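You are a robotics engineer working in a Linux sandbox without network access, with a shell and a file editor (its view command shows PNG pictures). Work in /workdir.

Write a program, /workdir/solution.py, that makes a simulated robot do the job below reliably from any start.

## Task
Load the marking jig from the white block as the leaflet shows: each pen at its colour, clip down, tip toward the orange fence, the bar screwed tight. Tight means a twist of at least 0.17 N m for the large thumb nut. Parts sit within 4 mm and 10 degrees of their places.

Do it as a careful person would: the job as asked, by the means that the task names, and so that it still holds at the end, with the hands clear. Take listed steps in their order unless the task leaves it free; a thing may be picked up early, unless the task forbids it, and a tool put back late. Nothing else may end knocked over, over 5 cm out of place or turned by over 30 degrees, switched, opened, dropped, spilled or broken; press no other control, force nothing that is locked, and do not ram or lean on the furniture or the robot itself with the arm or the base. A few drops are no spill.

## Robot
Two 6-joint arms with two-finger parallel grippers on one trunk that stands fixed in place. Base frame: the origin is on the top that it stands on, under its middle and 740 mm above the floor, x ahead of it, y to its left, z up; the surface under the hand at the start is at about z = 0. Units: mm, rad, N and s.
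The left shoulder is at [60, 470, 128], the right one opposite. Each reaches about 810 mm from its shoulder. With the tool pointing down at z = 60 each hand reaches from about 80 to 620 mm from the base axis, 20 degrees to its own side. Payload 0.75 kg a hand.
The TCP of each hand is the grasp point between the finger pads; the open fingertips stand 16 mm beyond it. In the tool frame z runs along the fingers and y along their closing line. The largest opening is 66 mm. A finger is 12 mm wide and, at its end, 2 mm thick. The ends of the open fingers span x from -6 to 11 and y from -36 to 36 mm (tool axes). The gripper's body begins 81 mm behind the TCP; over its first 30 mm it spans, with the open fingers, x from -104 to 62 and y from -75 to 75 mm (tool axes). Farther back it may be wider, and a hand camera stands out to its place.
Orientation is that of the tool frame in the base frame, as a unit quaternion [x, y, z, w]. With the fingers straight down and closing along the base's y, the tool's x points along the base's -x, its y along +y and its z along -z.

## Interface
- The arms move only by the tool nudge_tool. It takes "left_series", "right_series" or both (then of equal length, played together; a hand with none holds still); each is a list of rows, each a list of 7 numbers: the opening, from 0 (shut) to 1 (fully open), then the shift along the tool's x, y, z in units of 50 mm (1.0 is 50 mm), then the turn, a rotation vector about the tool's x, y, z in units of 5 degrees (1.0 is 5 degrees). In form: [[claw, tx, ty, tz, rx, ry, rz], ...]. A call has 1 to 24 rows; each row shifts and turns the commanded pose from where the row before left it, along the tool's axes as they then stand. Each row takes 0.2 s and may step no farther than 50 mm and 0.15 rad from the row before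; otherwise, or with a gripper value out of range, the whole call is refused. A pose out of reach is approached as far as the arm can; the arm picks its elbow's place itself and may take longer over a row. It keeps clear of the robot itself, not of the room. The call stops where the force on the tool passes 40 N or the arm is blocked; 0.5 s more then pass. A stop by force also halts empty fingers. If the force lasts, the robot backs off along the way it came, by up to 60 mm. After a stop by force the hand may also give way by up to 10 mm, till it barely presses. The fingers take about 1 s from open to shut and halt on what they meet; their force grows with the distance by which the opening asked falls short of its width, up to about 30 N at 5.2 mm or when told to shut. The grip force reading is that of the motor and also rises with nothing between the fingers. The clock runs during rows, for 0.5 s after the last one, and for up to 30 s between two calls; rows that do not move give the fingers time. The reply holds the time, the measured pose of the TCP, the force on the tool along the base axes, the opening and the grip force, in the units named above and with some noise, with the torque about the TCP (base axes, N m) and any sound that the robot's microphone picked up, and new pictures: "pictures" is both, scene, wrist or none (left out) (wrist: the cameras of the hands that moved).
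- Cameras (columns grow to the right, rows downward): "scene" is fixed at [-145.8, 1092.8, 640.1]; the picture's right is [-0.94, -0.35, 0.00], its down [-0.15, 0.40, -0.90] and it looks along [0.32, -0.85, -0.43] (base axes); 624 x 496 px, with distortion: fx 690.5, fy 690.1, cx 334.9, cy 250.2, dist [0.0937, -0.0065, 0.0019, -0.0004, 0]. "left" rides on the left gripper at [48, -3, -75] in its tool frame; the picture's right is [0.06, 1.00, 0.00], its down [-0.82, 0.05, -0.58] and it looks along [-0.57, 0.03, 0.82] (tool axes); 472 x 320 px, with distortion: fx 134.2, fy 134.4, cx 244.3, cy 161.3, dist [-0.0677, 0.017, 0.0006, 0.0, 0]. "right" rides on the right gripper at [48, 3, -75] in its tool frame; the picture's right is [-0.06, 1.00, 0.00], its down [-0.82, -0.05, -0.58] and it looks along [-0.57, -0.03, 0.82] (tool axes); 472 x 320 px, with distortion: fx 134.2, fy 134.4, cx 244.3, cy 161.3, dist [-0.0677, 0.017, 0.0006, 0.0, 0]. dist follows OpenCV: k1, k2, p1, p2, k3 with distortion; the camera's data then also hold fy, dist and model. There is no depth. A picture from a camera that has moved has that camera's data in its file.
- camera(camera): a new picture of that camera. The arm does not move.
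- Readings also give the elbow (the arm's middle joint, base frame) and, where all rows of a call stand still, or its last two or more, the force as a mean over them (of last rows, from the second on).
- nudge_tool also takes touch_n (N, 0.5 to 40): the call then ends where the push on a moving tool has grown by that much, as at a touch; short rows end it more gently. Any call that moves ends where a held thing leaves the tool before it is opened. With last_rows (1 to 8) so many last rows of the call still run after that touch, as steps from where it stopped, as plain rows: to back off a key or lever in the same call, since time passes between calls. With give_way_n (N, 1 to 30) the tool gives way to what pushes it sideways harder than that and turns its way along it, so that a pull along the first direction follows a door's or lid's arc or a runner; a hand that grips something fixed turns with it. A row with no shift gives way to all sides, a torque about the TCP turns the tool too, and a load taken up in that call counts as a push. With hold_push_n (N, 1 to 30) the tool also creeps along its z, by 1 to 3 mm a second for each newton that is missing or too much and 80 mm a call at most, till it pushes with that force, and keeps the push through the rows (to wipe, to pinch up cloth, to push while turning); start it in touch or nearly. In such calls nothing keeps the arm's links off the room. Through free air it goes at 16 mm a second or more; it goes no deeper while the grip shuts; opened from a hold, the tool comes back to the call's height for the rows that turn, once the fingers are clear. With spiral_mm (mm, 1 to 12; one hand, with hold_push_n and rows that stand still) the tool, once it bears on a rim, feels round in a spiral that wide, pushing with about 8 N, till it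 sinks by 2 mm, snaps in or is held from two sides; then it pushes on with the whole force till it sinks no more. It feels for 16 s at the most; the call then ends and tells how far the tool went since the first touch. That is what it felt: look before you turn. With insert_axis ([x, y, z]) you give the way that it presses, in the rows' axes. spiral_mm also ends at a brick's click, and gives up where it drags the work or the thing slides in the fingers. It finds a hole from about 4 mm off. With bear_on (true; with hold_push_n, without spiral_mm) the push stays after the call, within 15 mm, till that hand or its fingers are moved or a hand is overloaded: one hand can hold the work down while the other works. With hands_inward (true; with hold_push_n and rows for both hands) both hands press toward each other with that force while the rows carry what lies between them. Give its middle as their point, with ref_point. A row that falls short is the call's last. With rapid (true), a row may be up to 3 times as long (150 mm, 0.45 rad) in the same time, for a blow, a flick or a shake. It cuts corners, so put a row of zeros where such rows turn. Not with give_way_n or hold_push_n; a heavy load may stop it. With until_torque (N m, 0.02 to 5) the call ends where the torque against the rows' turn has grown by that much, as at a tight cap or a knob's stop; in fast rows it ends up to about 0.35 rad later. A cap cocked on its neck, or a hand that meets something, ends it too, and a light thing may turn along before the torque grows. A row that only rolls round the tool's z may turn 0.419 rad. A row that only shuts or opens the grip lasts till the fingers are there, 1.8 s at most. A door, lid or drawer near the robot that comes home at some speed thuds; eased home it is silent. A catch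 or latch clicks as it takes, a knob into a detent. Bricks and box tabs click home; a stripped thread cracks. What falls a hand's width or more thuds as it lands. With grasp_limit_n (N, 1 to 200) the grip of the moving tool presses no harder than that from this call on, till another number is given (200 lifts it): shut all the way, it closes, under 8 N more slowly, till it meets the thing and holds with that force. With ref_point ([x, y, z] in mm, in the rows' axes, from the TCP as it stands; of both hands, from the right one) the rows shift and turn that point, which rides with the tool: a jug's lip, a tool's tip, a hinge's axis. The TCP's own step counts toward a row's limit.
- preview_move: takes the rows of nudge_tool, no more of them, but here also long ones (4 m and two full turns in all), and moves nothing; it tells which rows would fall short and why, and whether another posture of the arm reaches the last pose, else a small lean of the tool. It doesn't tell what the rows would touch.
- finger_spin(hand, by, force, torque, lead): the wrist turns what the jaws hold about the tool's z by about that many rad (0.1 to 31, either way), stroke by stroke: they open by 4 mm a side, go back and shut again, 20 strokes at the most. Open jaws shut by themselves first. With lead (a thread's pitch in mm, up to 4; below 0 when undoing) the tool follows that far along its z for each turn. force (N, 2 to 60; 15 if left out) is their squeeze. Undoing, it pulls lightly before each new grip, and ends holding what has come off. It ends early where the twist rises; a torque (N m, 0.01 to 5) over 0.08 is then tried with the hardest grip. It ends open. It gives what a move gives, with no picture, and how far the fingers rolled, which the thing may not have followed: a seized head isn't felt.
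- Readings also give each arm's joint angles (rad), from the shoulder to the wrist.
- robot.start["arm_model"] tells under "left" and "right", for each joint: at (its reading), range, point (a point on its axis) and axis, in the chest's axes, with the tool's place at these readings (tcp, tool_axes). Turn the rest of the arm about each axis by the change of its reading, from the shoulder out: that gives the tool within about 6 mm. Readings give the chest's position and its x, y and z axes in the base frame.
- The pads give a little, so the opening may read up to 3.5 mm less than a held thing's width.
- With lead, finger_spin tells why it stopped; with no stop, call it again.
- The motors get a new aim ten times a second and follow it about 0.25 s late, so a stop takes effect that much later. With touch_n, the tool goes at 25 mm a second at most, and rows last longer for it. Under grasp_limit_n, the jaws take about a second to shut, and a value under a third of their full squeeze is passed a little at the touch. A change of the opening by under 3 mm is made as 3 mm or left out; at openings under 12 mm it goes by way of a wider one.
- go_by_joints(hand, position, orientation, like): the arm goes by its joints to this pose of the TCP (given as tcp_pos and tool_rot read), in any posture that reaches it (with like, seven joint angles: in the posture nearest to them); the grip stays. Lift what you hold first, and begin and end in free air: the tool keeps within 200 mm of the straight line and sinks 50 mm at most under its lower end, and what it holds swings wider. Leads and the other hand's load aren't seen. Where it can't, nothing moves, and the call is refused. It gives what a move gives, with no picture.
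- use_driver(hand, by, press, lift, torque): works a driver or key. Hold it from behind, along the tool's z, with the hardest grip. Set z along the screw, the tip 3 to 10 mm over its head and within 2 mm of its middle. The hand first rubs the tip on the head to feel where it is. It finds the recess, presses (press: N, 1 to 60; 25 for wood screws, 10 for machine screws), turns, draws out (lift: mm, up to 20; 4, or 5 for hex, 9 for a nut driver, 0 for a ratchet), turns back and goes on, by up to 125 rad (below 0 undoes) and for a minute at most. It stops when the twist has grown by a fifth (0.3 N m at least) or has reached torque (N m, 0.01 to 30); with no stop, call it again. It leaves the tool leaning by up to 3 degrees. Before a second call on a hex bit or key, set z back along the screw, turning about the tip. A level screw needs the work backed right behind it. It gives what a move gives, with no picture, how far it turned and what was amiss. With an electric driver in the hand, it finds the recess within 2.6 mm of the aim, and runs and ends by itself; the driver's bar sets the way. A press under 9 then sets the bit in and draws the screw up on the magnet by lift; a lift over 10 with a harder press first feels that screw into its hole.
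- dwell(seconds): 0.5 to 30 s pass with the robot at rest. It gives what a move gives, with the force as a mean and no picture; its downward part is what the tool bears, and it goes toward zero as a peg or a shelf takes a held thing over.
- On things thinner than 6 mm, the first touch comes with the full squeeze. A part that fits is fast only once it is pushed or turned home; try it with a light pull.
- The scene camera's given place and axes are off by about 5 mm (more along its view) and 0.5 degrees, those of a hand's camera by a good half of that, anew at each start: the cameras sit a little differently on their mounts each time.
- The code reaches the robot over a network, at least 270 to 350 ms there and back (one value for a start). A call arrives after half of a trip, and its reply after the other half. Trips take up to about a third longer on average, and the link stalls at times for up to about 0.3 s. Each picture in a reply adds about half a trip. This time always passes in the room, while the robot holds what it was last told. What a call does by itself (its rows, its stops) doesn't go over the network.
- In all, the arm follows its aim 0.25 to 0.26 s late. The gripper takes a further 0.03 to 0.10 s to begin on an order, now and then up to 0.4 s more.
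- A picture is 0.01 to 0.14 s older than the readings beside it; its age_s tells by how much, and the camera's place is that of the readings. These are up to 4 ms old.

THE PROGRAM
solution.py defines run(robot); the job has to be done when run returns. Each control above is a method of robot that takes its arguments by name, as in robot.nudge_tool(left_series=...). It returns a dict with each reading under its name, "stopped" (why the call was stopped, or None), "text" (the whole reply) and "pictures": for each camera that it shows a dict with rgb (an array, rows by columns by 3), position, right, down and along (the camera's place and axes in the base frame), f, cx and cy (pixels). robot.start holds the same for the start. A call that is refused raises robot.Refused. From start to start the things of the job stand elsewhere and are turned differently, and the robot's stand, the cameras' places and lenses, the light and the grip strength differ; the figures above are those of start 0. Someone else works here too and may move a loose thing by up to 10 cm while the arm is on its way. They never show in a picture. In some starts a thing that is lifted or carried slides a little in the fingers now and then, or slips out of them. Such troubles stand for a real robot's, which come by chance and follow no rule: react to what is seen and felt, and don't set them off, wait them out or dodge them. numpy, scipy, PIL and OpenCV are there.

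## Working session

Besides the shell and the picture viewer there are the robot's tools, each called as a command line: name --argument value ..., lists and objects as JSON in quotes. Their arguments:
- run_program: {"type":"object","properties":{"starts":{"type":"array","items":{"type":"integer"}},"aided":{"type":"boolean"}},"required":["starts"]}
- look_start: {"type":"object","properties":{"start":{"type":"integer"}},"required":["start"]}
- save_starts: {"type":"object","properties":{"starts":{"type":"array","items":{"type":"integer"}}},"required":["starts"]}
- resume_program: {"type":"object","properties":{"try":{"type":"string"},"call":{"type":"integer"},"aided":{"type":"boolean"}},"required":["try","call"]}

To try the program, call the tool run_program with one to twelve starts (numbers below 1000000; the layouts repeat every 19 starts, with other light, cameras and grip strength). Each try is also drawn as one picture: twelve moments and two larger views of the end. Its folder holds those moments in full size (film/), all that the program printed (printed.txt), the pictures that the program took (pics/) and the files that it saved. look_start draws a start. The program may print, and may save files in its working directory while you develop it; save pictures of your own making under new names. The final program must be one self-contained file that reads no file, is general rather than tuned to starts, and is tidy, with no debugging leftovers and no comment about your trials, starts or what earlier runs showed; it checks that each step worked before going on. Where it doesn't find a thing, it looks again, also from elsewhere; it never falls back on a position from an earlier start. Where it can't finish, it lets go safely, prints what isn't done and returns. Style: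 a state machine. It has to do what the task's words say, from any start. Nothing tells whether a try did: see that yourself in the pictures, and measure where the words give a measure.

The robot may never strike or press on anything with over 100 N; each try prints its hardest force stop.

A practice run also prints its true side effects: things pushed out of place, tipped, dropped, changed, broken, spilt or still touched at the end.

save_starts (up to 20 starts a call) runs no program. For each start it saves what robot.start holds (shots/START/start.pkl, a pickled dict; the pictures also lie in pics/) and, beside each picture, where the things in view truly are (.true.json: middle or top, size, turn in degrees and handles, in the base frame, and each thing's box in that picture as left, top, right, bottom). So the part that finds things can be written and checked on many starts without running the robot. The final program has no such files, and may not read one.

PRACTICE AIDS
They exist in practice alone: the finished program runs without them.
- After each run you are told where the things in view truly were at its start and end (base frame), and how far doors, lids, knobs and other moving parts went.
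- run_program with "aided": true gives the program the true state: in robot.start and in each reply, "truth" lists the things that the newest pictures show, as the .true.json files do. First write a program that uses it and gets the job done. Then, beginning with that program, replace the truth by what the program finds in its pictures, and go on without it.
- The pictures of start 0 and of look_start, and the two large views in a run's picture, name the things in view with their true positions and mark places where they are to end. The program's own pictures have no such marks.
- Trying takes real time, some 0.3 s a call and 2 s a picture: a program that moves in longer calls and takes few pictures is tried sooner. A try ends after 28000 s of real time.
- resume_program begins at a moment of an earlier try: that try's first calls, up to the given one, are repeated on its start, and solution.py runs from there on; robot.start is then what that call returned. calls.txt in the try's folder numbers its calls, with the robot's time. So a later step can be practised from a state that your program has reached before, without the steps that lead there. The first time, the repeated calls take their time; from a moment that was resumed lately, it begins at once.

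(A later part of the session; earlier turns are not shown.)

```bash
cd /workdir; ls; cat build.sh; wc -l src/*.py; cat src/a_geometry.py src/b_station.py
```

```text
__pycache__
build.sh
geo.py
kin.py
lib.py
model.py
old
pics
runs
shots
solution.py
src
start0
tmp
vis.py
#!/bin/bash
cd /workdir
cat src/[a-f]_*.py src/dev.py > lib.py
cat lib.py "$@" > solution.py
python3 -m py_compile lib.py solution.py
   366 src/a_geometry.py
   182 src/b_station.py
   475 src/c_arm.py
   354 src/d_sight.py
    67 src/dev.py
   147 src/e_grips.py
   702 src/f_job.py
    47 src/x0.py
    65 src/x1.py
    59 src/x2.py
    43 src/x3.py
    43 src/x4.py
    12 src/x5.py
     7 src/x6.py
    38 src/x7.py
    22 src/x8.py
    36 src/x9.py
  2665 total
"""Loads the marking jig: ten pens from the white block, then the clamp bar, then the two nuts.

All places are in the station frame, which is fixed to the jig: x runs from the colour strip to the
orange fence, y towards the white block, z up from the table. Each hand finds that frame with its
own camera by matching the edges of a solid model. Units are mm, rad, N and s.
"""
import contextlib
import copy
import itertools
from collections import Counter

import cv2
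import numpy as np
from scipy.ndimage import gaussian_filter1d
from scipy.spatial.transform import Rotation

X, Y, Z = np.eye(3)
DEG = np.pi / 180


class Trouble(Exception):
    """A step did not work out."""


# ----------------------------------------------------------------------------- geometry

def unit(v):
    v = np.asarray(v, float)
    return v / np.maximum(np.linalg.norm(v, axis=-1, keepdims=True), 1e-12)


def turn(vector):
    """Rotation matrix of a rotation vector."""
    return cv2.Rodrigues(np.asarray(vector, float))[0]


def heading(angle):
    return np.array([np.cos(angle), np.sin(angle), 0.0])


def wrap(angle, period=2 * np.pi):
    return (angle + period / 2) % period - period / 2


def spread(shift, angle):
    """Covariance of a pose from the deviations of its place (mm) and its turn (degrees)."""
    return np.diag(np.r_[np.ones(3) * shift, np.ones(3) * angle * DEG] ** 2)


class Pose:
    """A frame: its origin p and its axes, the columns of R."""

    def __init__(self, p, R=np.eye(3)):
        self.p = np.array(p, float)
        self.R = np.array(R, float)

    @staticmethod
    def from_axes(p, x, z):
        """The frame with this z axis whose x axis lies nearest to x."""
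        z = unit(z)
        y = unit(np.cross(z, x))
        return Pose(p, np.array([np.cross(y, z), y, z]).T)

    def __matmul__(self, other):
        return Pose(self.p + self.R @ other.p, self.R @ other.R)

    def inverse(self):
        return Pose(-self.R.T @ self.p, self.R.T)

    def outer(self, points):
        return np.asarray(points, float) @ self.R.T + self.p

    def inner(self, points):
        return (np.asarray(points, float) - self.p) @ self.R

    def moved(self, shift):
        return Pose(self.p + shift, self.R)

    def nudged(self, step):
        """Shifted by step[:3] and turned about its own origin by step[3:], in the outer axes."""
        return Pose(self.p + step[:3], turn(step[3:]) @ self.R)

    def minus(self, other):
        """The step that nudges the other pose onto this one."""
        return np.r_[self.p - other.p, Rotation.from_matrix(self.R @ other.R.T).as_rotvec()]


class Camera:
    """One picture with its lens, its pose and a mask of the pixels that are not hidden."""

    def __init__(self, picture):
        u, _, v = np.linalg.svd(np.array([picture[k] for k in ("right", "down", "along")], float).T)
        self.pose = Pose(picture["position"], u @ v)
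        self.focal = np.array([picture["f"], picture["fy"]], float)
        self.centre = np.array([picture["cx"], picture["cy"]], float)
        self.dist = np.array(picture["dist"], float)
        self.rgb = np.asarray(picture["rgb"], np.float32)
        self.mask = np.ones(self.rgb.shape[:2], np.float32)

    def at(self, pose):
        other = copy.copy(self)
        other.pose = pose
        return other

    def distort(self, xy):
        k1, k2, p1, p2, k3 = self.dist
        x, y = xy[..., 0], xy[..., 1]
        r2 = x * x + y * y
        gain = 1 + r2 * (k1 + r2 * (k2 + r2 * k3))
        return np.stack([x * gain + 2 * p1 * x * y + p2 * (r2 + 2 * x * x),
                         y * gain + p1 * (r2 + 2 * y * y) + 2 * p2 * x * y], -1)

    def project(self, points):
        local = self.pose.inner(points)
        depth = np.maximum(local[..., 2:], np.linalg.norm(local[..., :2], axis=-1, keepdims=True) / 3 + 1e-6)
        return self.distort(local[..., :2] / depth) * self.focal + self.centre

    def rays(self, pixels):
        seen = (np.asarray(pixels, float) - self.centre) / self.focal
        xy = seen.copy()
        for _ in range(25):
            xy += 0.6 * (seen - self.distort(xy))
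        return unit(np.concatenate([xy, np.ones_like(xy[..., :1])], -1) @ self.pose.R.T)

    def on_level(self, pixels, z):
        rays = self.rays(pixels)
        return self.pose.p + rays * (z - self.pose.p[2]) / rays[..., 2:]

    def read(self, pixels):
        """Colours at these pixels, and for each 1 where it is in plain view, else 0."""
        pixels = np.asarray(pixels, np.float32)
        shape = pixels.shape[:-1]
        grid = np.clip(pixels, -9, 9999).reshape(-1, shape[-1], 2)
        colours = cv2.remap(self.rgb, grid, None, cv2.INTER_CUBIC, borderMode=cv2.BORDER_REPLICATE)
        return colours.reshape(shape + (3,)), cv2.remap(self.mask, grid, None, cv2.INTER_NEAREST).reshape(shape)

    def hide(self, outline, margin=4):
        """Masks the inside of a closed outline in space."""
        outline = np.asarray(outline, float)
        share = np.linspace(0, 1, 8, endpoint=False)[:, None]
        points = outline[:, None] + share * (np.roll(outline, -1, 0) - outline)[:, None]
        polygon = [self.project(points.reshape(-1, 3)).round().astype(np.int32)]
        self.mask = self.mask.copy()
        cv2.fillPoly(self.mask, polygon, 0)
        cv2.polylines(self.mask, polygon, True, 0, 2 * margin)

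    def hide_prism(self, prism, margin=4):
        local = self.pose.inner(prism.corners)
        if local[:, 2].min() > 1:
            hull = cv2.convexHull((local[:, :2] / local[:, 2:]).astype(np.float32), returnPoints=False)
            self.hide(prism.corners[hull[:, 0]], margin)


# ----------------------------------------------------------------------------- solid models

PAINT = dict(table=(205, 198, 203), plate=(112, 108, 120), white=(250, 243, 238), orange=(225, 120, 45),
             blue=(50, 80, 180), red=(205, 45, 55), green=(45, 140, 70), black=(50, 47, 50),
             grey=(165, 160, 170), steel=(150, 145, 152), chrome=(200, 192, 190),
             brass=(175, 135, 62), bar=(90, 87, 95), hole=(12, 12, 12),
             yellow=(228, 185, 42))
UNSHADED = ("blue", "red", "green", "black", "grey", "chrome", "brass", "bar")


class Prism:
    """A convex polygon swept along a vector and scaled. Its edges are "all", "top" (the far face's) or "none"."""

    def __init__(self, base, sweep, paint, edges="all", taper=1.0):
        near = np.array(base, float)
        far, following = near + sweep + (taper - 1) * (near - near.mean(0)), np.roll(near, -1, 0)
        self.corners = np.vstack([near, far])
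        normals = unit(np.vstack([np.cross(following - near, far - near), [np.cross(*(near[1:3] - near[0]))] * 2]))
        anchors = np.vstack([near, near[:1], far[:1]])
        self.normals = normals * np.sign(((anchors - self.corners.mean(0)) * normals).sum(1))[:, None]
        self.offsets = (self.normals * anchors).sum(1)
        self.paint = paint
        lines = np.concatenate([np.stack(ends, 1) for ends in
                                ((far, np.roll(far, -1, 0)), (near, following), (near, far))])
        self.edges = lines[:dict(all=len(lines), top=len(near), none=0)[edges]]

    def placed(self, pose):
        other = copy.copy(self)
        other.corners, other.edges = pose.outer(self.corners), pose.outer(self.edges)
        other.normals = self.normals @ pose.R.T
        other.offsets = self.offsets + other.normals @ pose.p
        return other


def box(xs, ys, zs, paint, edges="all"):
    base = [(xs[i], ys[j], zs[0]) for i, j in ((0, 0), (1, 0), (1, 1), (0, 1))]
    return Prism(base, Z * (zs[1] - zs[0]), paint, edges)


def post(x, y, radius, zs, paint, edges="all", sides=12, taper=1.0):
    radius *= 2 / (1 + np.cos(np.pi / sides))
    base = [(x, y, zs[0]) + radius * heading(2 * np.pi * i / sides) for i in range(sides)]
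    return Prism(base, Z * (zs[1] - zs[0]), paint, edges, taper)


class Edges:
    """Points on edges as a camera should see them, with the change of colour across each (0: any)."""

    def __init__(self, camera, points, directions, contrast=None):
        self.camera, self.points, self.contrast = camera, points, contrast
        self.pixels = camera.project(points)
        self.along = unit(camera.project(points + 0.1 * unit(directions)) - self.pixels)
        self.across = self.along[:, ::-1] * (-1, 1)

    def subset(self, keep):
        other = copy.copy(self)
        for name in ("points", "pixels", "along", "across", "contrast"):
            setattr(other, name, getattr(self, name)[keep])
        return other

    def slopes(self, pivot):
        """How far each edge moves across itself as all points shift and turn about the pivot."""
        gradient = np.stack([((self.camera.project(self.points + 0.05 * axis) - self.pixels) * self.across).sum(1)
                             for axis in (X, Y, Z)], 1) / 0.05
        return np.c_[gradient, np.cross(self.points - pivot, gradient)]

    def responses(self, reach):
        """Offsets across the edges, half a pixel apart, and how well the picture steps there."""
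        offsets = np.arange(-reach, reach + 0.1, 0.5)
        line = self.pixels[:, None] + offsets[:, None] * self.across[:, None]
        reads = [self.camera.read(line + k * self.along[:, None]) for k in (-1, 0, 1)]
        steps = gaussian_filter1d(sum(r[0] for r in reads) / 3, 1.2, axis=1, order=1, mode="nearest") * 2
        signed = (steps * unit(self.contrast)[:, None]).sum(2)
        return offsets, np.where(self.contrast.any(1)[:, None], signed, np.linalg.norm(steps, axis=2)) / np.sqrt(3) * reads[1][1]


class Solids:
    """Prisms that hide one another; only those of `subject` give edges."""

    def __init__(self, subject, others=()):
        prisms = list(subject) + list(others)
        counts = [len(p.normals) for p in prisms]
        self.normals = np.vstack([p.normals for p in prisms]).astype(np.float32)
        self.offsets = np.concatenate([p.offsets for p in prisms]).astype(np.float32)
        self.first = np.cumsum([0] + counts[:-1])
        self.owner = np.repeat(np.arange(len(prisms)), counts)
        self.low, self.high = (np.array([end(p.corners, 0) for p in prisms]) for end in (np.min, np.max))
        shade = np.interp(self.normals[:, 2], [-1, 0, 0.7, 1], [0.4, 0.6, 0.88, 1])
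        shade[np.array([p.paint in UNSHADED for p in prisms])[self.owner]] = 0.95
        self.colours = np.array([PAINT[p.paint] for p in prisms])[self.owner] * shade[:, None]
        self.lines = np.concatenate([p.edges for p in subject])
        self.line_owner = np.repeat(np.arange(len(subject)), [len(p.edges) for p in subject])

    def cast(self, origin, rays):
        """For each ray the distance to the first prism, that prism and the face it meets."""
        slant = rays.astype(np.float32) @ self.normals.T
        slant[np.abs(slant) < 1e-7] = 1e-7
        reach = (self.offsets - origin.astype(np.float32) @ self.normals.T) / slant
        entries = np.where(slant < 0, reach, -1e9)
        enter = np.maximum.reduceat(entries, self.first, 1)
        leave = np.minimum.reduceat(np.where(slant > 0, reach, 1e9), self.first, 1)
        enter = np.where((enter <= leave) & (enter > 0), enter, 1e9)
        prism = enter.argmin(1)
        return enter.min(1), prism, np.where(self.owner == prism[:, None], entries, -2e9).argmax(1)

    def heights(self, places):
        """Height of the surface at each place; what stands higher than the block is left aside."""
        return np.maximum(50 - self.cast(places * (1, 1, 0) + 50 * Z, np.tile(-Z, (len(places), 1)))[0], 0)

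    def clearance(self, points):
        """A lower bound of each point's distance from the prisms, 30 at most; below 0 inside one."""
        near = ((points.min(0) < self.high + 30) & (points.max(0) > self.low - 30)).all(1)[self.owner]
        first = np.flatnonzero(np.diff(self.owner[near], prepend=-1))
        heights = self.normals[near] @ points.T.astype(np.float32) - self.offsets[near, None]
        return np.maximum.reduceat(heights, first).min(0, initial=30)

    def edges(self, camera, gap):
        """The visible edges that stand out, sampled about `gap` pixels apart."""
        eye = camera.pose.p
        starts, spans = self.lines[:, 0], self.lines[:, 1] - self.lines[:, 0]
        ranges = np.maximum(np.linalg.norm(starts + spans / 2 - eye, axis=1), 30)
        counts = np.minimum(np.linalg.norm(spans, axis=1) * camera.focal[0] / ranges / gap + 0.7, 80).astype(int)
        line = np.repeat(np.arange(len(counts)), counts)
        share = (np.arange(len(line)) - np.repeat(np.cumsum(counts) - counts, counts) + 0.5) / counts[line]
        points = starts[line] + share[:, None] * spans[line]
        pixels = camera.project(points)
        keep = (camera.read(pixels)[1] > 0) & (np.abs(pixels / camera.mask.shape[::-1] - 0.5) < 0.488).all(1)
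        line, points = line[keep], points[keep]
        edges = Edges(camera, points, spans[line])
        ranges = np.linalg.norm(points - eye, axis=1)
        hits = [self.cast(eye, camera.rays(edges.pixels + k * edges.across)) for k in (-1.3, -0.15, 0.15, 1.3)]
        own = [(prism == self.line_owner[line]) & (np.abs(far - ranges) < 3) for far, prism, _ in hits[1:3]]
        unhidden = np.minimum(hits[1][0], hits[2][0]) > ranges - 3
        colours = [self.colours[face] for _, _, face in hits]
        edges.contrast = colours[2] - colours[1]
        size = np.linalg.norm(edges.contrast, axis=1) / np.sqrt(3)
        even = np.maximum(np.abs(colours[0] - colours[1]), np.abs(colours[3] - colours[2])).max(1) < 0.4 * size
        return edges.subset((own[0] | own[1]) & unhidden & even & (size > 28)
                            & (np.maximum(hits[0][0], hits[3][0]) < 1e8))


class Match:
    """Finds the rigid step that lays model edges on a picture's edges.

    `sample(step, gap)` gives the edges after a step and the pivot that they turn about. The result is
    `step` with its covariance `cov`, the number of edge points `count` and the share `good` that fit.
    """

    def __init__(self, sample, prior, reach=0):
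        self.step, self.cov, self.count, self.good = np.zeros(6), prior, 0, 0.0
        self.prior = prior
        if reach:
            self.search(*sample(self.step, 7), reach)
        for width in (3, 1.5, 1):
            self.refine(*sample(self.step, 4), width)

    def search(self, edges, pivot, reach):
        """Random search over the prior, narrowing from blurred to sharp responses."""
        if len(edges.points) < 8:
            return
        slopes = edges.slopes(pivot)
        offsets, responses = edges.responses(reach)
        responses = np.clip(responses / 12, 0, 1)
        chance, cov = np.random.default_rng(0), self.prior
        for blur in (6, 4, 2.6, 1.6):
            ridges = (gaussian_filter1d(responses, blur, axis=1, mode="constant")
                      - 0.7 * gaussian_filter1d(responses, 3 * blur, axis=1, mode="constant"))
            steps = np.vstack([self.step, self.step + chance.normal(size=(3000, 6)) @ np.linalg.cholesky(cov).T])
            columns = np.clip(((steps @ slopes.T + reach) * 2).round().astype(int), 0, len(offsets) - 1)
            best = steps[np.argsort(-ridges[np.arange(len(slopes)), columns].mean(1))[:25]]
            self.step, cov = best[0], np.cov(best.T) + 1e-3 * self.prior

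    def refine(self, edges, pivot, width):
        """Robust least squares on the strongest response near each edge point."""
        self.count, self.good = len(edges.points), 0.0
        if self.count < 8:
            return
        slopes = edges.slopes(pivot)
        offsets, responses = edges.responses(7)
        inner = responses[:, 1:-1]
        peaks = np.sqrt(np.abs(inner)) * ((inner >= responses[:, :-2]) & (inner > responses[:, 2:]) & (inner > 3.5))
        rows, stiffness, step = np.arange(self.count), np.linalg.inv(self.prior), np.zeros(6)
        for _ in range(5):
            scores = peaks * np.exp(-0.5 * ((offsets[1:-1] - (slopes @ step)[:, None]) / width) ** 2)
            k = scores.argmax(1) + 1
            a, b, c = responses[rows, k - 1], responses[rows, k], responses[rows, k + 1]
            misses = offsets[k] + 0.25 * (a - c) / np.minimum(a - 2 * b + c, -1e-6) - slopes @ step
            weights = 4 * (scores.max(1) > 0) * np.clip(b / 15, 0, 1) / (1 + (misses / (0.35 * width)) ** 2)
            self.cov = np.linalg.inv((slopes.T * weights) @ slopes + stiffness)
            step += self.cov @ ((slopes.T * weights) @ misses - stiffness @ (self.step + step))
        self.step = self.step + step
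        self.edges, self.fits = edges, (np.abs(misses) < 0.7) & (weights > 0)
        self.good = self.fits.mean()


def locate_camera(camera, sample, prior, reach):
    """Corrects the camera's pose by the edges that `sample(camera, gap)` gives."""
    def view(step, gap):
        seen = camera.at(camera.pose.nudged(-step))
        return sample(seen, gap), seen.pose.p

    match = Match(view, prior, reach)
    return camera.at(camera.pose.nudged(-match.step)), match


def locate_thing(camera, shape, pose, others, prior, reach):
    """Corrects the pose of a thing of this shape that lies among other prisms."""
    def view(step, gap):
        place = pose.nudged(step)
        return Solids([p.placed(place) for p in shape], others).edges(camera, gap * 0.6), place.p

    match = Match(view, prior, reach)
    return pose.nudged(match.step), match


# ----------------------------------------------------------------------------- the station

COLOURS = ("blue", "red", "green", "grey", "black")     # in the order in which the leaflet loads them
PLATE_TOP = 11.8
SLOT_Y = 117.0 - 26.0 * np.arange(10)
STRIP_X = 220.2
WALL_X, FENCE_X = 239.1, 384.3
STUDS = {"left": np.array([347.1, 147.0, 0]), "right": np.array([347.1, -147.0, 0])}
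STUD_SHOULDER, STUD_TOP = 34.0, 58.0
BLOCK_TOP = 47.6
HOLES = [np.array([261.0 + 42 * column, y, 0]) for y in (231.0, 279.0) for column in range(5)]
PEN_RADIUS, PEN_HALF = 5.9, 70.0
PEN_STANDING_Z, PEN_LYING_Z = 76.0, 27.4
PEN_SHOULDER_Z = 134.0
BAR_SEAT = np.array([347.1, 0, 41.0])
BAR_HALF, BAR_HOLE, NUT_HALF = 5.8, 147.0, 7.5
NUT_STARTED_Z, NUT_HOME_Z = 60.5, 54.7
TAPE_Y = (-307.4, -292.0)


def fixtures():
    """The table with its tape, the jig, the block, the bar's rest and the nuts' tray."""
    parts = [box((-300, 900), (-900, 560), (-5, 0), "table", "none"),
             box((209.7, 396.7), (-159.5, 159.5), (0, PLATE_TOP), "plate"),
             box((233.3, WALL_X), (-130.5, 130.5), (PLATE_TOP, 29.2), "white"),
             box((FENCE_X, 392.2), (-130.5, 130.5), (PLATE_TOP, 34), "orange"),
             box((211, 229.5), (-130.3, 130.3), (PLATE_TOP, PLATE_TOP + 0.2), "white", "top"),
             box((235.1, 455.2), (209.8, 300.1), (0, BLOCK_TOP), "white"),
             box((40, 500), TAPE_Y, (0, 0.1), "yellow", "top"),
             box((245.3, 354.9), (-239.6, -200.1), (0, 7.7), "white"),
             box((438.1, 481.9), (-129.8, 129.8), (0, 5.5), "white")]
    parts += [box((438.1, 481.9), (y - 5.8, y + 5.8), (5.5, 15.6), "white") for y in (110, -110)]
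    parts += [post(x, -220, 2.2, (7.7, 20), "steel", "none", 6) for x in (270, 330)]
    tooth = np.array([(-11, PLATE_TOP), (-11, 22.1), (-4.1, 29.1), (4.1, 29.1), (11, 22.1), (11, PLATE_TOP)])
    half_tooth = np.vstack([tooth[:3], [(0.9, 29.1), (0.9, PLATE_TOP)]])
    outlines = [tooth + (y - 13, 0) for y in SLOT_Y[:-1]]
    outlines += [(half_tooth + (130, 0)) * (side, 1) for side in (1, -1)]
    for near, far in ((269.2, 283.2), (341.0, 353.1)):
        parts += [Prism([(near, y, z) for y, z in outline], X * (far - near), "white") for outline in outlines]
    for x, y, _ in STUDS.values():
        parts.append(post(x, y, 6.8, (PLATE_TOP, STUD_SHOULDER), "steel"))
        parts.append(post(x, y, 3, (STUD_SHOULDER, STUD_TOP), "steel", "none", 8))
        parts += [post(screw, np.sign(y) * 148, 4.9, (PLATE_TOP, 14), "black", sides=10) for screw in (225.2, 382.1)]
    return parts


def pen_shape(colour):
    """A pen about its middle, with z towards its tip and x towards its clip."""
    return [post(0, 0, PEN_RADIUS, (-55.7, 50.5), colour), post(0, 0, 2.7, (-PEN_HALF, -58.7), "chrome", sides=6),
            post(0, 0, 5.6, (-58.7, -55.7), "chrome", "none", 8), post(0, 0, 5.4, (50.5, PEN_HALF), "chrome", sides=8, taper=0.25)]


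# The bar about its middle, with y along it; the nut about its middle, with its collar towards -z.
BAR = [box((-9.8, 9.8), (-159.6, 159.6), (-5.6, 6), "bar")] + [post(0, y, 3.5, (6, 6.1), "hole", "top", 8) for y in (BAR_HOLE, -BAR_HOLE)]
NUT = [post(0, 0, 12.3, (-3.5, 7.5), "brass", sides=16), post(0, 0, 8.3, (-7.5, -3.5), "brass"),
       post(0, 0, 3, (-7.6, 7.6), "hole", sides=8)]
SHAPES = dict(bar=BAR, nut=NUT, pen=pen_shape("grey"), **{colour: pen_shape(colour) for colour in COLOURS})


def standing(hole, clip):
    """Pose of a pen that stands in this hole with its clip at this heading."""
    return Pose.from_axes(HOLES[hole] + Z * PEN_STANDING_Z, heading(clip), -Z)


def lying(slot):
    """Pose of a pen that lies in this slot as the leaflet shows."""
    return Pose.from_axes((FENCE_X - PEN_HALF - 2.3, SLOT_Y[slot], PEN_LYING_Z), -Z, X)


def upright(place):
    """Pose of a nut whose collar rests on this place."""
    return Pose(place + Z * NUT_HALF)


def started_nut(side):
    return Pose(STUDS[side] + Z * NUT_STARTED_Z)


def balanced(camera):
    """The camera's colours with the cast taken out, so that the table comes out at 1."""
    bright = camera.rgb[camera.mask > 0]
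    bright = bright[bright.sum(1) >= np.percentile(bright.sum(1), 55)]
    return np.median(bright, 0)


def tints(colours):
    """How strongly each balanced colour is orange, blue, red or green, from 0 to 1."""
    r, g, b = np.moveaxis(colours / (colours.max(-1, keepdims=True) + 0.08), -1, 0)
    return {name: np.clip(value, 0, 1) for name, value in dict(
        orange=np.minimum((g - b - 0.08) * 8, (r - g - 0.2) * 8), blue=(b - np.maximum(r, g) - 0.15) * 6,
        red=np.minimum((r - g - 0.3) * 6, (b - g + 0.16) * 12), green=(g - np.maximum(r, b) - 0.12) * 6).items()}


def rough_station(camera):
    """Pose of the station as this camera has it, by the fence, the dark plate and the coloured strip."""
    cell, middle = 4.0, np.array([305.0, 0, 20])
    steps = np.arange(-110, 111) * cell
    grid = np.stack(np.meshgrid(steps, steps, [0.0], indexing="ij"), -1)[:, :, 0]
    patch = np.s_[68:153, 68:153]
    x, y, _ = np.moveaxis(grid[patch] + middle, -1, 0)
    wanted = [(abs(x - 388) < 8) & (abs(y) < 130), (abs(x - STRIP_X) < 10) & (abs(y) < 130),
              (abs(x - 312) < 24) & (abs(y) < 155) | (abs(x - 254) < 10) & (abs(y) < 155)]
    wanted = [(w / w.sum()).astype(np.float32) for w in wanted]
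    white, best = balanced(camera), (-1.0, None)
    for yaw in np.arange(-32, 33, 4) * DEG:
        frame = Pose(middle, turn(Z * yaw))
        colours, visible = camera.read(camera.project(frame.outer(grid)))
        tint = tints(colours / white)
        shade = (colours / white).mean(-1)
        found = [2 * tint["orange"], 1.5 * (tint["blue"] + tint["red"] + tint["green"]),
                 0.5 * ((shade < 0.75) & (shade > 0.15))]
        score = sum(cv2.matchTemplate((f * visible).astype(np.float32), w, cv2.TM_CCORR) for f, w in zip(found, wanted))
        i, j = np.unravel_index(score.argmax(), score.shape)
        if score[i, j] > best[0]:
            best = score[i, j], frame @ Pose(np.array([i - 68, j - 68, 0]) * cell - middle)
    return best[1]


class Thing:
    """A pen, the bar or a nut. Its seat is ("hole", n), ("slot", n), ("stud", side), ("studs", 0) or None."""

    def __init__(self, kind, pose, colour=None, seat=None):
        self.kind, self.pose, self.colour, self.seat = kind, pose, colour, seat

    def prisms(self, pose=None):
        return [prism.placed(pose or self.pose) for prism in SHAPES[self.colour or self.kind]]


class Station:
    """What is known of the things at the station."""

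    def __init__(self):
        self.fixtures = fixtures()
        self.strip = []                     # colour that each slot asks for
        self.things = []                    # loose things whose place is known and that no hand holds
        self.easel = Pose((466, 0, 0))      # foot of the leaflet's easel; until it is seen, as near as it can be

    def all(self, kind):
        return [thing for thing in self.things if thing.kind == kind]

    def at(self, *seat):
        return next((thing for thing in self.things if thing.seat == seat), None)

    def free_holes(self):
        return [hole for hole in range(len(HOLES)) if not self.at("hole", hole)]

    def fixed(self):
        patches = [box((STRIP_X - 6.8, STRIP_X + 6.8), (y - 9.8, y + 9.8), (PLATE_TOP, PLATE_TOP + 0.3),
                       colour.replace("grey", "table"), "top") for y, colour in zip(SLOT_Y, self.strip)]
        return self.fixtures + patches

    def loose(self, but=None):
        return [prism for thing in self.things if thing is not but for prism in thing.prisms()]

    def prisms(self, but=None):
        return self.fixed() + self.loose(but)

    def obstacles(self, but=None):
        """All that a hand must keep off, with the neighbouring station and both leaflets."""
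        wedge = np.array([(0, 0, 0), (204, 0, 280), (330, 0, 0)])
        return self.prisms(but) + [Prism(wedge - Y * 330, Y * 660, "white").placed(self.easel),
                                   Prism(wedge + (485, -380, 0), Y * -500, "white"),
                                   box((222, 440), (-800, -355), (0, 35), "white"),
                                   box((240, 420), (-800, -377), (0, 110), "white")]

    def locate(self, camera, prior, reach):
        return locate_camera(camera, Solids(self.fixed(), self.loose()).edges, prior, reach)

    def find(self, camera):
        """Locates a camera that knows nothing of where the station stands."""
        camera = camera.at(rough_station(camera).inverse() @ camera.pose)
        orbit = np.eye(6)
        orbit[:3, 3:] = np.cross(np.eye(3), camera.pose.p - (305, 0, 20)).T
        fits = []
        for shift in (0, 20, -20, 40, -40):     # the teeth repeat, so a fit may be a slot off
            seen = camera.at(camera.pose.moved(Y * shift))
            for prior in (spread(7, 3), spread(3, 1.5)):
                seen, match = self.locate(seen, orbit @ prior @ orbit.T, 24)
            fits.append((seen, match))
        return max(fits, key=lambda fit: fit[1].good * fit[1].count ** 0.25)
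```

```bash
cd /workdir; cat src/c_arm.py
```

```text
# ----------------------------------------------------------------------------- the arms

SHOULDER = np.array([60.0, 470, 128])
JOINT_POINTS = np.array([[0, 0, 0], [0, 0, 0], [59.55, 0, 300], [59.55, 0, 500], [59.55, 0, 600], [59.55, 0, 705]])
STRETCHED_TCP = np.array([59.55, 0, 799.8])
MOVING_JOINTS = [0, 1, 3, 4, 5, 6]
JOINT_LOW = np.array([-3.03, -1.79, 0.06, -3.03, -1.81, -3.03])
JOINT_HIGH = np.array([3.03, 1.2, 3.08, 3.03, 2.18, 3.03])
FULL_OPENING = 66.0
CAMERA_MOUNTS = {"left": Pose((47.58, -2.75, -74.49), turn((-0.4898, -0.4612, 1.4597))),
                 "right": Pose((47.62, 2.89, -75.85), turn((-0.469, -0.4977, 1.5746)))}
# One finger in the tool frame, y counted from its pad: sharp edges of its outline, and all that it hides.
FINGER_EDGES = [((9.91, 2.65, 11.54), (16.99, 20.87, -26.44), 14), ((1.07, -0.01, 15.98), (6.99, 0.16, 16.45), 3),
                ((-22.83, 6.05, -43.39), (-2.13, 0.27, 12.54), 20), ((25.36, 17.45, -43.83), (25.66, 22.73, -43.68), 4)]
FINGER_OUTLINE = np.array([(-0.9, 0, 15.8), (9, 0.2, 16.6), (18.4, 24.5, -34), (26, 25.4, -43.6), (26, 26, -50),
                           (22, 27, -57), (20, 28, -69), (0, 28, -85), (-25, 0, -85), (-25.3, 3, -58), (-25.3, 6.7, -50)])


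def lattice(corners, gap=12.0):
    """Points about `gap` apart on all lines between these corners."""
    corners = np.asarray(corners, float)
    points = np.vstack([np.linspace(a, b, int(np.linalg.norm(a - b) / gap) + 2)
                        for i, a in enumerate(corners) for b in corners[:i]])
    return points[np.unique((points / (0.6 * gap)).round(), axis=0, return_index=True)[1]]


def block_points(xs, ys, zs):
    return lattice([(x, y, z) for x in xs for y in ys for z in zs], 20)


FINGER_POINTS = np.vstack([lattice([(-1, 0, 16), (9, 0, 16), (9, 2, 16), (-1, 2, 16), (18, 25, -34), (-20, 22, -36)], 7),
                           block_points((-25, 26), (5, 27), (-43, -70))])
HAND_POINTS = np.vstack([block_points((-25, 25), (-75, 75), (-72, -105)), block_points((46, 66), (-12, 12), (-74, -94)),
                         block_points((-108, -50), (-21, 21), (-95, -138)), block_points((-30, 30), (-30, 30), (-110, -225))])
# How far the aim must lead each joint as it falls or rises (the shoulder's per metre of reach), and the doubt in that.
FRICTION = np.array([[-0.0025, -0.095, -0.013, -0.003, -0.005, -0.003], [0.0025, -0.006, 0.003, 0.003, 0.004, 0.003]])
FRICTION_DOUBT = np.array([0.003, 0.04, 0.012, 0.004, 0.008, 0.004])


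def robot_body(berth):
    """The camera pole and the arms' feet in the base frame, as wide as the arms shun them, and this much wider."""
    mast = [(33 + berth) * heading(k * np.pi / 4) + Z * 100 for k in range(8)]
    body = [post(0, 0, 62 + berth, (0, 60), "black"), post(0, 0, 53 + berth, (60, 125), "black"),
            Prism(mast, np.array([-200, 0, 600]), "black")]
    return body + [post(SHOULDER[0], side * SHOULDER[1], radius + berth, (0, top), "black")
                   for side in (1, -1) for radius, top in ((102, 110), (62, 170))]


def hand_points(opening):
    finger = FINGER_POINTS + Y * opening / 2
    return np.vstack([finger, finger * (1, -1, 1), HAND_POINTS])


class Chain:
    """Kinematics of one arm in the base frame."""

    def __init__(self, side):
        self.sign = -1 if side == "left" else 1
        self.shoulder = SHOULDER * (1, -self.sign, 1)
        self.axes = np.array([Z * self.sign, Y, Y, Z * self.sign, Y, Z * self.sign])

    def links(self, q):
        """Pose of the tool, and a point on each joint's axis with that axis."""
        link, points, axes = Pose(self.shoulder), [], []
        for axis, point, angle in zip(self.axes, JOINT_POINTS, q):
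            points.append(link.outer(point))
            axes.append(link.R @ axis)
            rotation = turn(axis * angle)
            link = link @ Pose(point - rotation @ point, rotation)
        return link @ Pose(STRETCHED_TCP), np.array(points), np.array(axes)

    def tool(self, q):
        return self.links(q)[0]

    def jacobian(self, q):
        tool, points, axes = self.links(q)
        return np.vstack([np.cross(axes, tool.p - points).T, axes.T])

    def joints(self, tool):
        """Joint angles for this pose, with the elbow up and the wrist bent down; None if it is too far."""
        wrist = tool.outer((0, 0, -199.8)) - self.shoulder
        upper, kink = np.hypot(59.55, 300), np.arctan2(59.55, 300)
        bend = (wrist @ wrist - upper ** 2 - 300 ** 2) / (600 * upper)
        if abs(bend) > 0.995:
            return None
        bend, bearing = np.arccos(bend), np.arctan2(wrist[1], wrist[0])
        lift = (np.arctan2(np.hypot(*wrist[:2]), wrist[2]) - kink
                - np.arctan2(300 * np.sin(bend), upper + 300 * np.cos(bend)))
        forearm = turn(Z * bearing) @ turn(Y * (lift + bend + kink))
        a, b, c = Rotation.from_matrix(forearm.T @ tool.R).as_euler("ZYZ")
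        return np.array([self.sign * bearing, lift, bend + kink, self.sign * a, b, self.sign * c])


def joint_gap(a, b):
    """Roughly how far the hand moves between two sets of joint angles."""
    return np.linalg.norm((a - b) * (450, 450, 400, 200, 220, 100))


def find_way(start, goal, clear, lifts):
    """Corners of a clear way in joint space: from either end grows a tree, first straight up, then at random."""
    chance = np.random.default_rng(0)
    low = np.maximum(np.minimum(start, goal) - (0.2, 0.6, 0.6, 0.3, 0.4, 0.1), JOINT_LOW)
    high = np.minimum(np.maximum(start, goal) + (0.2, 0.1, 0.1, 0.3, 0.4, 0.1), JOINT_HIGH)
    trees = [[start]], [[goal]]
    way = [start, goal] if clear(start, goal) else None
    for k in range(1200):
        if way:
            break
        own, other, seeds = trees[k % 2], trees[1 - k % 2], lifts[k % 2]
        wish = seeds[k // 2] if k // 2 < len(seeds) and seeds[k // 2] is not None else chance.uniform(low, high)
        branch = min(own, key=lambda path: joint_gap(path[-1], wish))
        node = branch[-1] + (wish - branch[-1]) * min(1, 150 / joint_gap(branch[-1], wish))
        if clear(branch[-1], node):
            own.append(branch + [node])
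            back = min(other, key=lambda path: joint_gap(path[-1], node))
            if clear(node, back[-1]):
                way = (own[-1] + back[::-1])[::1 - 2 * (k % 2)]
    for _ in range(2 if way and len(way) > 2 else 0):
        rest, way = [way[0]] + [q for a, b in zip(way, way[1:]) for q in ((a + b) / 2, b)], []
        while rest:
            far = next((k for k in range(len(rest) - 1, 0, -1) if clear(way[0], rest[k])), 0) if way else 0
            way, rest = [rest[far]] + way, rest[far + 1:]
    return way


class Arm:
    """An arm that learns from its camera where it truly is, and from its readings how it trails its aim."""

    STRAY = spread(0.9, 0.25)       # what fixed joint offsets leave unexplained

    def __init__(self, robot, side, station):
        self.robot, self.side, self.station, self.chain = robot, side, station, Chain(side)
        self.note(robot.start)
        self.aim = self.q.copy()
        self.opening = self.width
        self.mount = CAMERA_MOUNTS[side]
        # Shift of the base, offsets of the six joints, and the stray of the tool near the last picture.
        self.error = np.zeros(15)
        self.error_cov = np.diag(np.r_[150, 150, 3, 0.3, [0.05] * 5, [0] * 6] ** 2)
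        self.error_cov[9:, 9:] = self.STRAY
        self.seen_at = self.q.copy()
        self.oriented = self.located = False    # whether any picture, and the last one, showed where the station is
        self.friction = FRICTION.copy()
        self.direction = np.zeros(6)
        self.berth = 0                          # grows whenever the arm has shied from the robot's own body
        self.load, self.held = None, None       # the thing in the fingers, and its pose in the tool frame

    def call(self, control, **arguments):
        try:
            return getattr(self.robot, control)(**arguments)
        except self.robot.Refused as refusal:
            raise Trouble(f"{control} was refused: {refusal}") from refusal

    def note(self, reply):
        self.q = np.array(reply[self.side + "_joint angles"])[MOVING_JOINTS]
        read = Pose(reply[self.side + "_tcp_pos"], Rotation.from_quat(reply[self.side + "_tool_rot"]).as_matrix())
        jacobian = self.chain.jacobian(self.q)[:3]
        self.q += np.linalg.solve(jacobian.T @ jacobian + 300 ** 2 * np.eye(6),
                                  jacobian.T @ (read.p - self.chain.tool(self.q).p))
        self.width = reply[self.side + "_gripper_width"]
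        self.reply = reply

    # ---- where the tool truly is

    def nearness(self, q):
        return np.exp(-np.linalg.norm(q - self.seen_at) / 1.2)

    def pose(self, q=None):
        q = self.q if q is None else q
        return self.chain.tool(q + self.error[3:9]).moved(self.error[:3]).nudged(self.error[9:] * self.nearness(q))

    def solve(self, pose):
        """The joint readings at which the tool truly has this pose; None if there are none."""
        stray = np.zeros(6)
        for _ in range(3):
            q = self.chain.joints(pose.nudged(-stray).moved(-self.error[:3]))
            if q is None:
                return None
            q = q - self.error[3:9]
            stray = self.error[9:] * self.nearness(q)
        return q if (q > JOINT_LOW).all() and (q < JOINT_HIGH).all() else None

    def picture(self):
        """A new picture, posed in the tool frame, with the fingers masked."""
        camera = Camera(self.call("camera", camera=self.side)["pictures"][self.side]).at(self.mount)
        for side in (1, -1):
            camera.hide((FINGER_OUTLINE + Y * self.width / 2) * (1, side, 1), 3)
        camera.hide([(0, -90, -69), (0, 90, -69), (0, 90, -110), (0, -90, -110)])
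        return camera

    def fit_mount(self, camera):
        """Finds where the camera sits on the hand from the outline of the fingers."""
        points, directions = [], []
        for start, end, count in FINGER_EDGES:
            for side in (1, -1):
                points += list((np.linspace(start, end, count) + Y * self.width / 2) * (1, side, 1))
                directions += [np.subtract(start, end) * (side, 1, side)] * count
        points, directions = np.array(points), np.array(directions)
        self.mount = locate_camera(camera.at(CAMERA_MOUNTS[self.side]),
                                   lambda seen, _: Edges(seen, points, directions, np.ones_like(points)),
                                   spread(2.5, 0.25), 30)[0].pose

    def sensitivity(self):
        """How the camera's pose changes with each part of the error."""
        lever = np.eye(6)
        lever[:3, 3:] = np.cross(np.eye(3), self.pose().R @ self.mount.p).T
        return lever @ np.hstack([np.eye(6)[:, :3], self.chain.jacobian(self.q + self.error[3:9]), np.eye(6)])

    def forget(self):
        """Lets the stray fade by how far the arm has gone since the last picture."""
        fade = np.r_[np.ones(9), np.full(6, 0.95 * self.nearness(self.q))]
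        self.error, self.error_cov = self.error * fade, self.error_cov * np.outer(fade, fade)
        self.error_cov[9:, 9:] += (1 - fade[-1] ** 2) * self.STRAY
        self.seen_at = self.q.copy()

    def learn(self, camera, cov):
        """Iterated Kalman update of the error from a located camera."""
        before = self.error.copy()
        for _ in range(4):
            slopes = self.sensitivity()
            gain = self.error_cov @ slopes.T @ np.linalg.inv(slopes @ self.error_cov @ slopes.T + cov)
            self.error = before + gain @ (camera.pose.minus(self.pose() @ self.mount) + slopes @ (self.error - before))
        self.error_cov = self.error_cov - gain @ slopes @ self.error_cov

    def look(self):
        """Takes a picture, corrects the arm by the station in it, and returns it posed in the station frame."""
        camera = self.picture()
        plain = camera.mask
        for prism in self.carried():
            camera.hide_prism(prism)
        self.forget()
        camera = camera.at(self.pose() @ self.mount)
        if not self.oriented:
            located, match = self.station.find(camera)
        else:
            slopes = self.sensitivity()
            located, match = self.station.locate(camera, 3 * slopes @ self.error_cov @ slopes.T + spread(0.5, 0.15), 16)
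        self.located = match.count >= 50 and match.good >= 0.5
        trace(self, camera, located, match)
        if self.located:
            self.oriented = True
            self.learn(located, 2 * match.cov + spread(0.12, 0.03))
        camera = camera.at(self.pose() @ self.mount)
        camera.mask = plain
        return camera

    # ---- moving

    def trail(self, q, direction):
        """How far the aim must lead each joint that moves in this direction."""
        reach = np.hypot(*(self.chain.tool(q).outer((0, 0, -100)) - self.chain.shoulder)[:2]) / 1000
        scale = np.array([1, reach, 1, 1, 1, 1])
        return np.where(direction > 0, self.friction[1], np.where(direction < 0, self.friction[0], 0)) * scale, scale

    def rows(self, aims):
        """Rows of nudge_tool that lead the aim through these joint angles."""
        rows, last = [], self.chain.tool(self.aim)
        for aim in aims:
            pose = self.chain.tool(aim)
            step = (last.inverse() @ pose).minus(Pose(np.zeros(3)))
            rows.append([min(self.opening / FULL_OPENING, 1), *(step[:3] / 50), *(step[3:] / (5 * DEG))])
            last = pose
        return [[float(value) for value in row] for row in rows]

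    def strides(self, a, b):
        """How many rows it takes from one aim to the next."""
        step = self.chain.tool(b).minus(self.chain.tool(a))
        return int(max(np.linalg.norm(step[:3]) / 46, np.linalg.norm(step[3:]) / 0.14)) + 1

    def nudge(self, rows, aim, **options):
        """Runs rows that end at this aim; tells whether they ran to their end. Only a twist may stop them."""
        self.note(self.call("nudge_tool", **{self.side + "_series": rows}, **options))
        stopped = self.reply["stopped"]
        if "out of reach" in self.reply["text"]:
            stopped = f"the {self.side} hand fell short of its aim"
            self.berth += 6 * ("body" in self.reply["text"])
        self.aim = (self.q if stopped else aim).copy()
        trace_move(self, aim)
        if stopped and not ("until_torque" in options and "torque" in stopped):
            self.wake()
            raise Trouble(stopped)
        return not stopped

    def send(self, aims, **options):
        aims = [q for a, b in zip([self.aim] + aims, aims) for q in np.linspace(a, b, self.strides(a, b) + 1)[1:]]
        for first in range(0, len(aims), 24):
            part = aims[first:first + 24]
            self.nudge(self.rows(part), part[-1], **options)

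    def lead(self, path):
        """The aims that take the joints along a path, each leading by the friction that it meets."""
        aims, last, lead = [], self.q, self.aim - self.q
        for q in path:
            moving = np.abs(q - last) > 0.0004
            self.direction = np.where(moving, np.sign(q - last), self.direction)
            lead = np.where(moving, self.trail(q, self.direction)[0], lead)
            aims.append(q + lead)
            last = q
        return aims

    def paced(self, corners, pace):
        """Joint angles row by row along straight lines in joint space, easing in and out."""
        fine = np.vstack([corners[0]] + [np.linspace(a, b, 9)[1:] for a, b in zip(corners, corners[1:])])
        poses = [self.chain.tool(q) for q in fine]
        steps = np.array([b.minus(a) for a, b in zip(poses, poses[1:])])
        cost = np.max([np.linalg.norm(steps[:, :3], axis=1) / pace, np.abs(np.diff(fine, axis=0)).max(1) / 0.15,
                       np.linalg.norm(steps[:, 3:], axis=1) / 0.125], axis=0)
        cost = np.r_[0, np.cumsum(cost + 1e-9)]
        count = int(np.ceil(cost[-1])) + 2
        speed = np.minimum(np.minimum(np.arange(count) + 1, np.arange(count, 0, -1)), 2.5)
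        marks = np.cumsum(speed) / speed.sum() * cost[-1]
        return np.array([np.interp(marks, cost, joint) for joint in fine.T]).T

    def reach(self, pose):
        q = self.solve(pose)
        if q is None:
            raise Trouble(f"the {self.side} hand cannot reach {pose.p.round()}")
        return q

    def travel(self, corners, pace=30):
        """Goes through these joint angles and learns the friction from where it comes to rest."""
        path = self.paced([self.q] + list(corners), pace)
        aims = self.lead(path)
        self.send(aims + aims[-1:])
        steady = (path[-1] - path[max(len(path) - 6, 0)]) * self.direction > 0.012
        self.learn_friction(steady & (np.abs(self.q - path[-1]) < 0.03), 0.15)

    def learn_friction(self, joints, rate):
        """Takes note of how far these joints, which have just come to rest, trail their aim."""
        trailing = (self.aim - self.q) / self.trail(self.q, self.direction)[1]
        telling = joints & (self.direction == [[-1], [1]])
        self.friction = np.clip(self.friction + rate * telling * (trailing - self.friction),
                                FRICTION - FRICTION_DOUBT, FRICTION + FRICTION_DOUBT)

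    def carried(self):
        return self.load.prisms(self.held) if self.load else []

    def outline(self):
        """Points on the hand and its load in the tool frame."""
        return np.vstack([hand_points(max(self.opening, self.width))] + [lattice(p.corners, 8) for p in self.carried()])

    def obstacles(self, but=None):
        """All that the hand must keep off; a pen that is missing may stand in any free hole."""
        prisms = self.station.obstacles(but) + [prism.placed(Pose(self.error[:3])) for prism in robot_body(self.berth)]
        if len(self.station.all("pen")) + bool(self.load and self.load.kind == "pen") < len(HOLES):
            prisms += [prism.placed(standing(hole, 0)) for hole in self.station.free_holes() for prism in SHAPES["pen"]]
        return Solids(prisms)

    def ease(self, *poses):
        """How far the joints stay from their limits and from awkward postures at these poses."""
        qs = [self.solve(pose) for pose in poses]
        if any(q is None for q in qs):
            return -1.0
        qs = np.array(qs)
        return min((qs - JOINT_LOW).min(), (JOINT_HIGH - qs).min(), qs[:, 2].min() - 0.5, qs[:, 4].min() - 0.3)

    def swing(self, pose, pace=40):
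        """Goes to this pose by the joints, on a way that keeps the hand and its load clear."""
        if not self.load:
            with contextlib.suppress(Trouble):
                self.anchor()
        goal, obstacles, points = self.reach(pose), self.obstacles(), self.outline()
        ends = [self.pose().outer(points), pose.outer(points)]
        spare = [np.minimum(obstacles.clearance(end), 4) - 1 for end in ends]

        def clear(a, b):
            for q in np.linspace(a, b, int(joint_gap(a, b) / 14) + 2)[::-1]:
                there = self.pose(q).outer(points)
                needed = np.min([room + 0.15 * np.linalg.norm(there - end, axis=1) for room, end in zip(spare, ends)], 0)
                if (obstacles.clearance(there) < np.minimum(needed, 22)).any():
                    return False
            return True

        lifts = [[self.solve(end.moved(Z * rise)) for rise in (20, 45, 80, 120)] for end in (self.pose(), pose)]
        way = find_way(self.q, goal, clear, lifts)
        if way is None:
            raise Trouble(f"the {self.side} hand finds no clear way to {pose.p.round()}")
        self.travel(way[1:], pace)

    def slide(self, pose, pace=15):
        """Goes to this pose in a straight line."""
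        start = self.pose()
        step = pose.minus(start)
        count = int(np.linalg.norm(step * (1, 1, 1, 150, 150, 150)) / 25) + 1
        self.travel([self.reach(start.nudged(step * (k + 1) / count)) for k in range(count)], pace)

    def wriggle(self, pose):
        """Creeps to this pose while the shoulder and the wrist sway, so that holes find their pins."""
        rows = np.arange(1, 37)
        path = np.linspace(self.q, self.reach(pose), len(rows) + 1)[1:]
        for joint, sway, period in ((0, 0.003, 6), (4, 0.006, 9)):
            path[:, joint] += sway * np.minimum(rows / 15, 1) * np.sin(2 * np.pi * rows / period)
        self.send(self.lead(path))

    def settle(self, pose, within=(1.0, 1.0, 1.5), degrees=(1.2, 1.2, 1.2), tries=6):
        """Nudges the tool until it is this near to the pose, along and about the station's axes."""
        goal, weights = self.reach(pose), 1 / np.r_[within, np.multiply(degrees, DEG)]
        for _ in range(tries):
            miss, start = pose.minus(self.pose()), self.q
            if (np.abs(miss * weights) < 1).all():
                break
            slopes = self.chain.jacobian(start) * weights[:, None]
            step = np.linalg.solve(slopes.T @ slopes + np.eye(6) / 0.03 ** 2, slopes.T @ (miss * weights))
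            needed = np.linalg.norm(slopes * step, axis=0) > 0.35
            self.direction = np.where(needed, np.sign(step), self.direction)
            fresh, harder = start + step + self.trail(goal, self.direction)[0], self.aim + 0.5 * step
            pushed = np.where(step > 0, np.maximum(fresh, harder), np.minimum(fresh, harder))
            aim = np.where(needed, np.clip(pushed, fresh - FRICTION_DOUBT, fresh + FRICTION_DOUBT), self.aim)
            self.send([aim, aim])
            self.learn_friction(needed & ((self.q - start) * self.direction > 0.002), 0.4)
            trace_settle(self, pose, miss)

    def steady(self):
        """Puts the aim midway in the joints' friction, so that the tool stays put as its load changes."""
        self.send([self.q + self.friction.mean(0) * self.trail(self.q, self.direction)[1]])

    def anchor(self):
        """Gives the aim anew as a whole, since rows are steps whose small errors add up."""
        tool = self.chain.tool(self.aim)
        self.note(self.call("go_by_joints", hand=self.side, position=tool.p.tolist(), like=np.insert(self.aim, 2, 0).tolist(),
                            orientation=Rotation.from_matrix(tool.R).as_quat().tolist()))

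    def wake(self):
        """Takes up a known aim a little above where the tool is."""
        self.aim = self.q - (0, 0.04, 0, 0, 0, 0)
        self.anchor()

    def roll(self, angle, stride, **options):
        """Rolls the tool about its own z; tells whether it got there."""
        count = int(abs(angle) / stride) + 1
        row = [self.opening / FULL_OPENING, 0, 0, 0, 0, 0, float(angle / count / (5 * DEG))]
        for first in range(0, count, 24):
            rows = [row] * min(24, count - first)
            if not self.nudge(rows, self.aim + np.eye(6)[5] * self.chain.sign * angle * len(rows) / count, **options):
                return False
        return True

    def overlook(self, target, distance):
        """Looks at the target from this far, as nearly from above as the arm can; None if it cannot."""
        away = unit((target - self.error[:3] - self.chain.shoulder) * (1, 1, 0))
        obstacles, points = self.obstacles(), self.outline()
        for tilt in np.arange(0, 37, 12) * DEG:
            for front in (-X, Y, -Y):
                axes = Pose.from_axes(target, front, away * np.sin(tilt) - Z * np.cos(tilt))
                pose = axes @ Pose(-self.mount.p - Z * distance)
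                if self.ease(pose) > 0.08 and obstacles.clearance(pose.outer(points)).min() > 15:
                    self.swing(pose)
                    return self.look()
        return None

    # ---- holding

    def shut(self, width, force=200):
        """Shuts the fingers on a thing that should be this wide."""
        self.opening = 0
        self.send([self.aim] * 2, grasp_limit_n=force)
        if abs(self.width - width) > 3.5:
            raise Trouble(f"the {self.side} fingers shut to {self.width} mm instead of {width}")

    def open(self, opening):
        self.opening = opening
        self.send([self.aim] * 2)

    def take(self, thing, held):
        self.station.things.remove(thing)
        self.load, self.held, thing.seat = thing, held, None

    def leave(self, opening, pose, seat=None):
        """Lets go of the load, which then has this pose."""
        self.open(opening)
        thing, self.load = self.load, None
        thing.pose, thing.seat = pose, seat
        self.station.things.append(thing)
```

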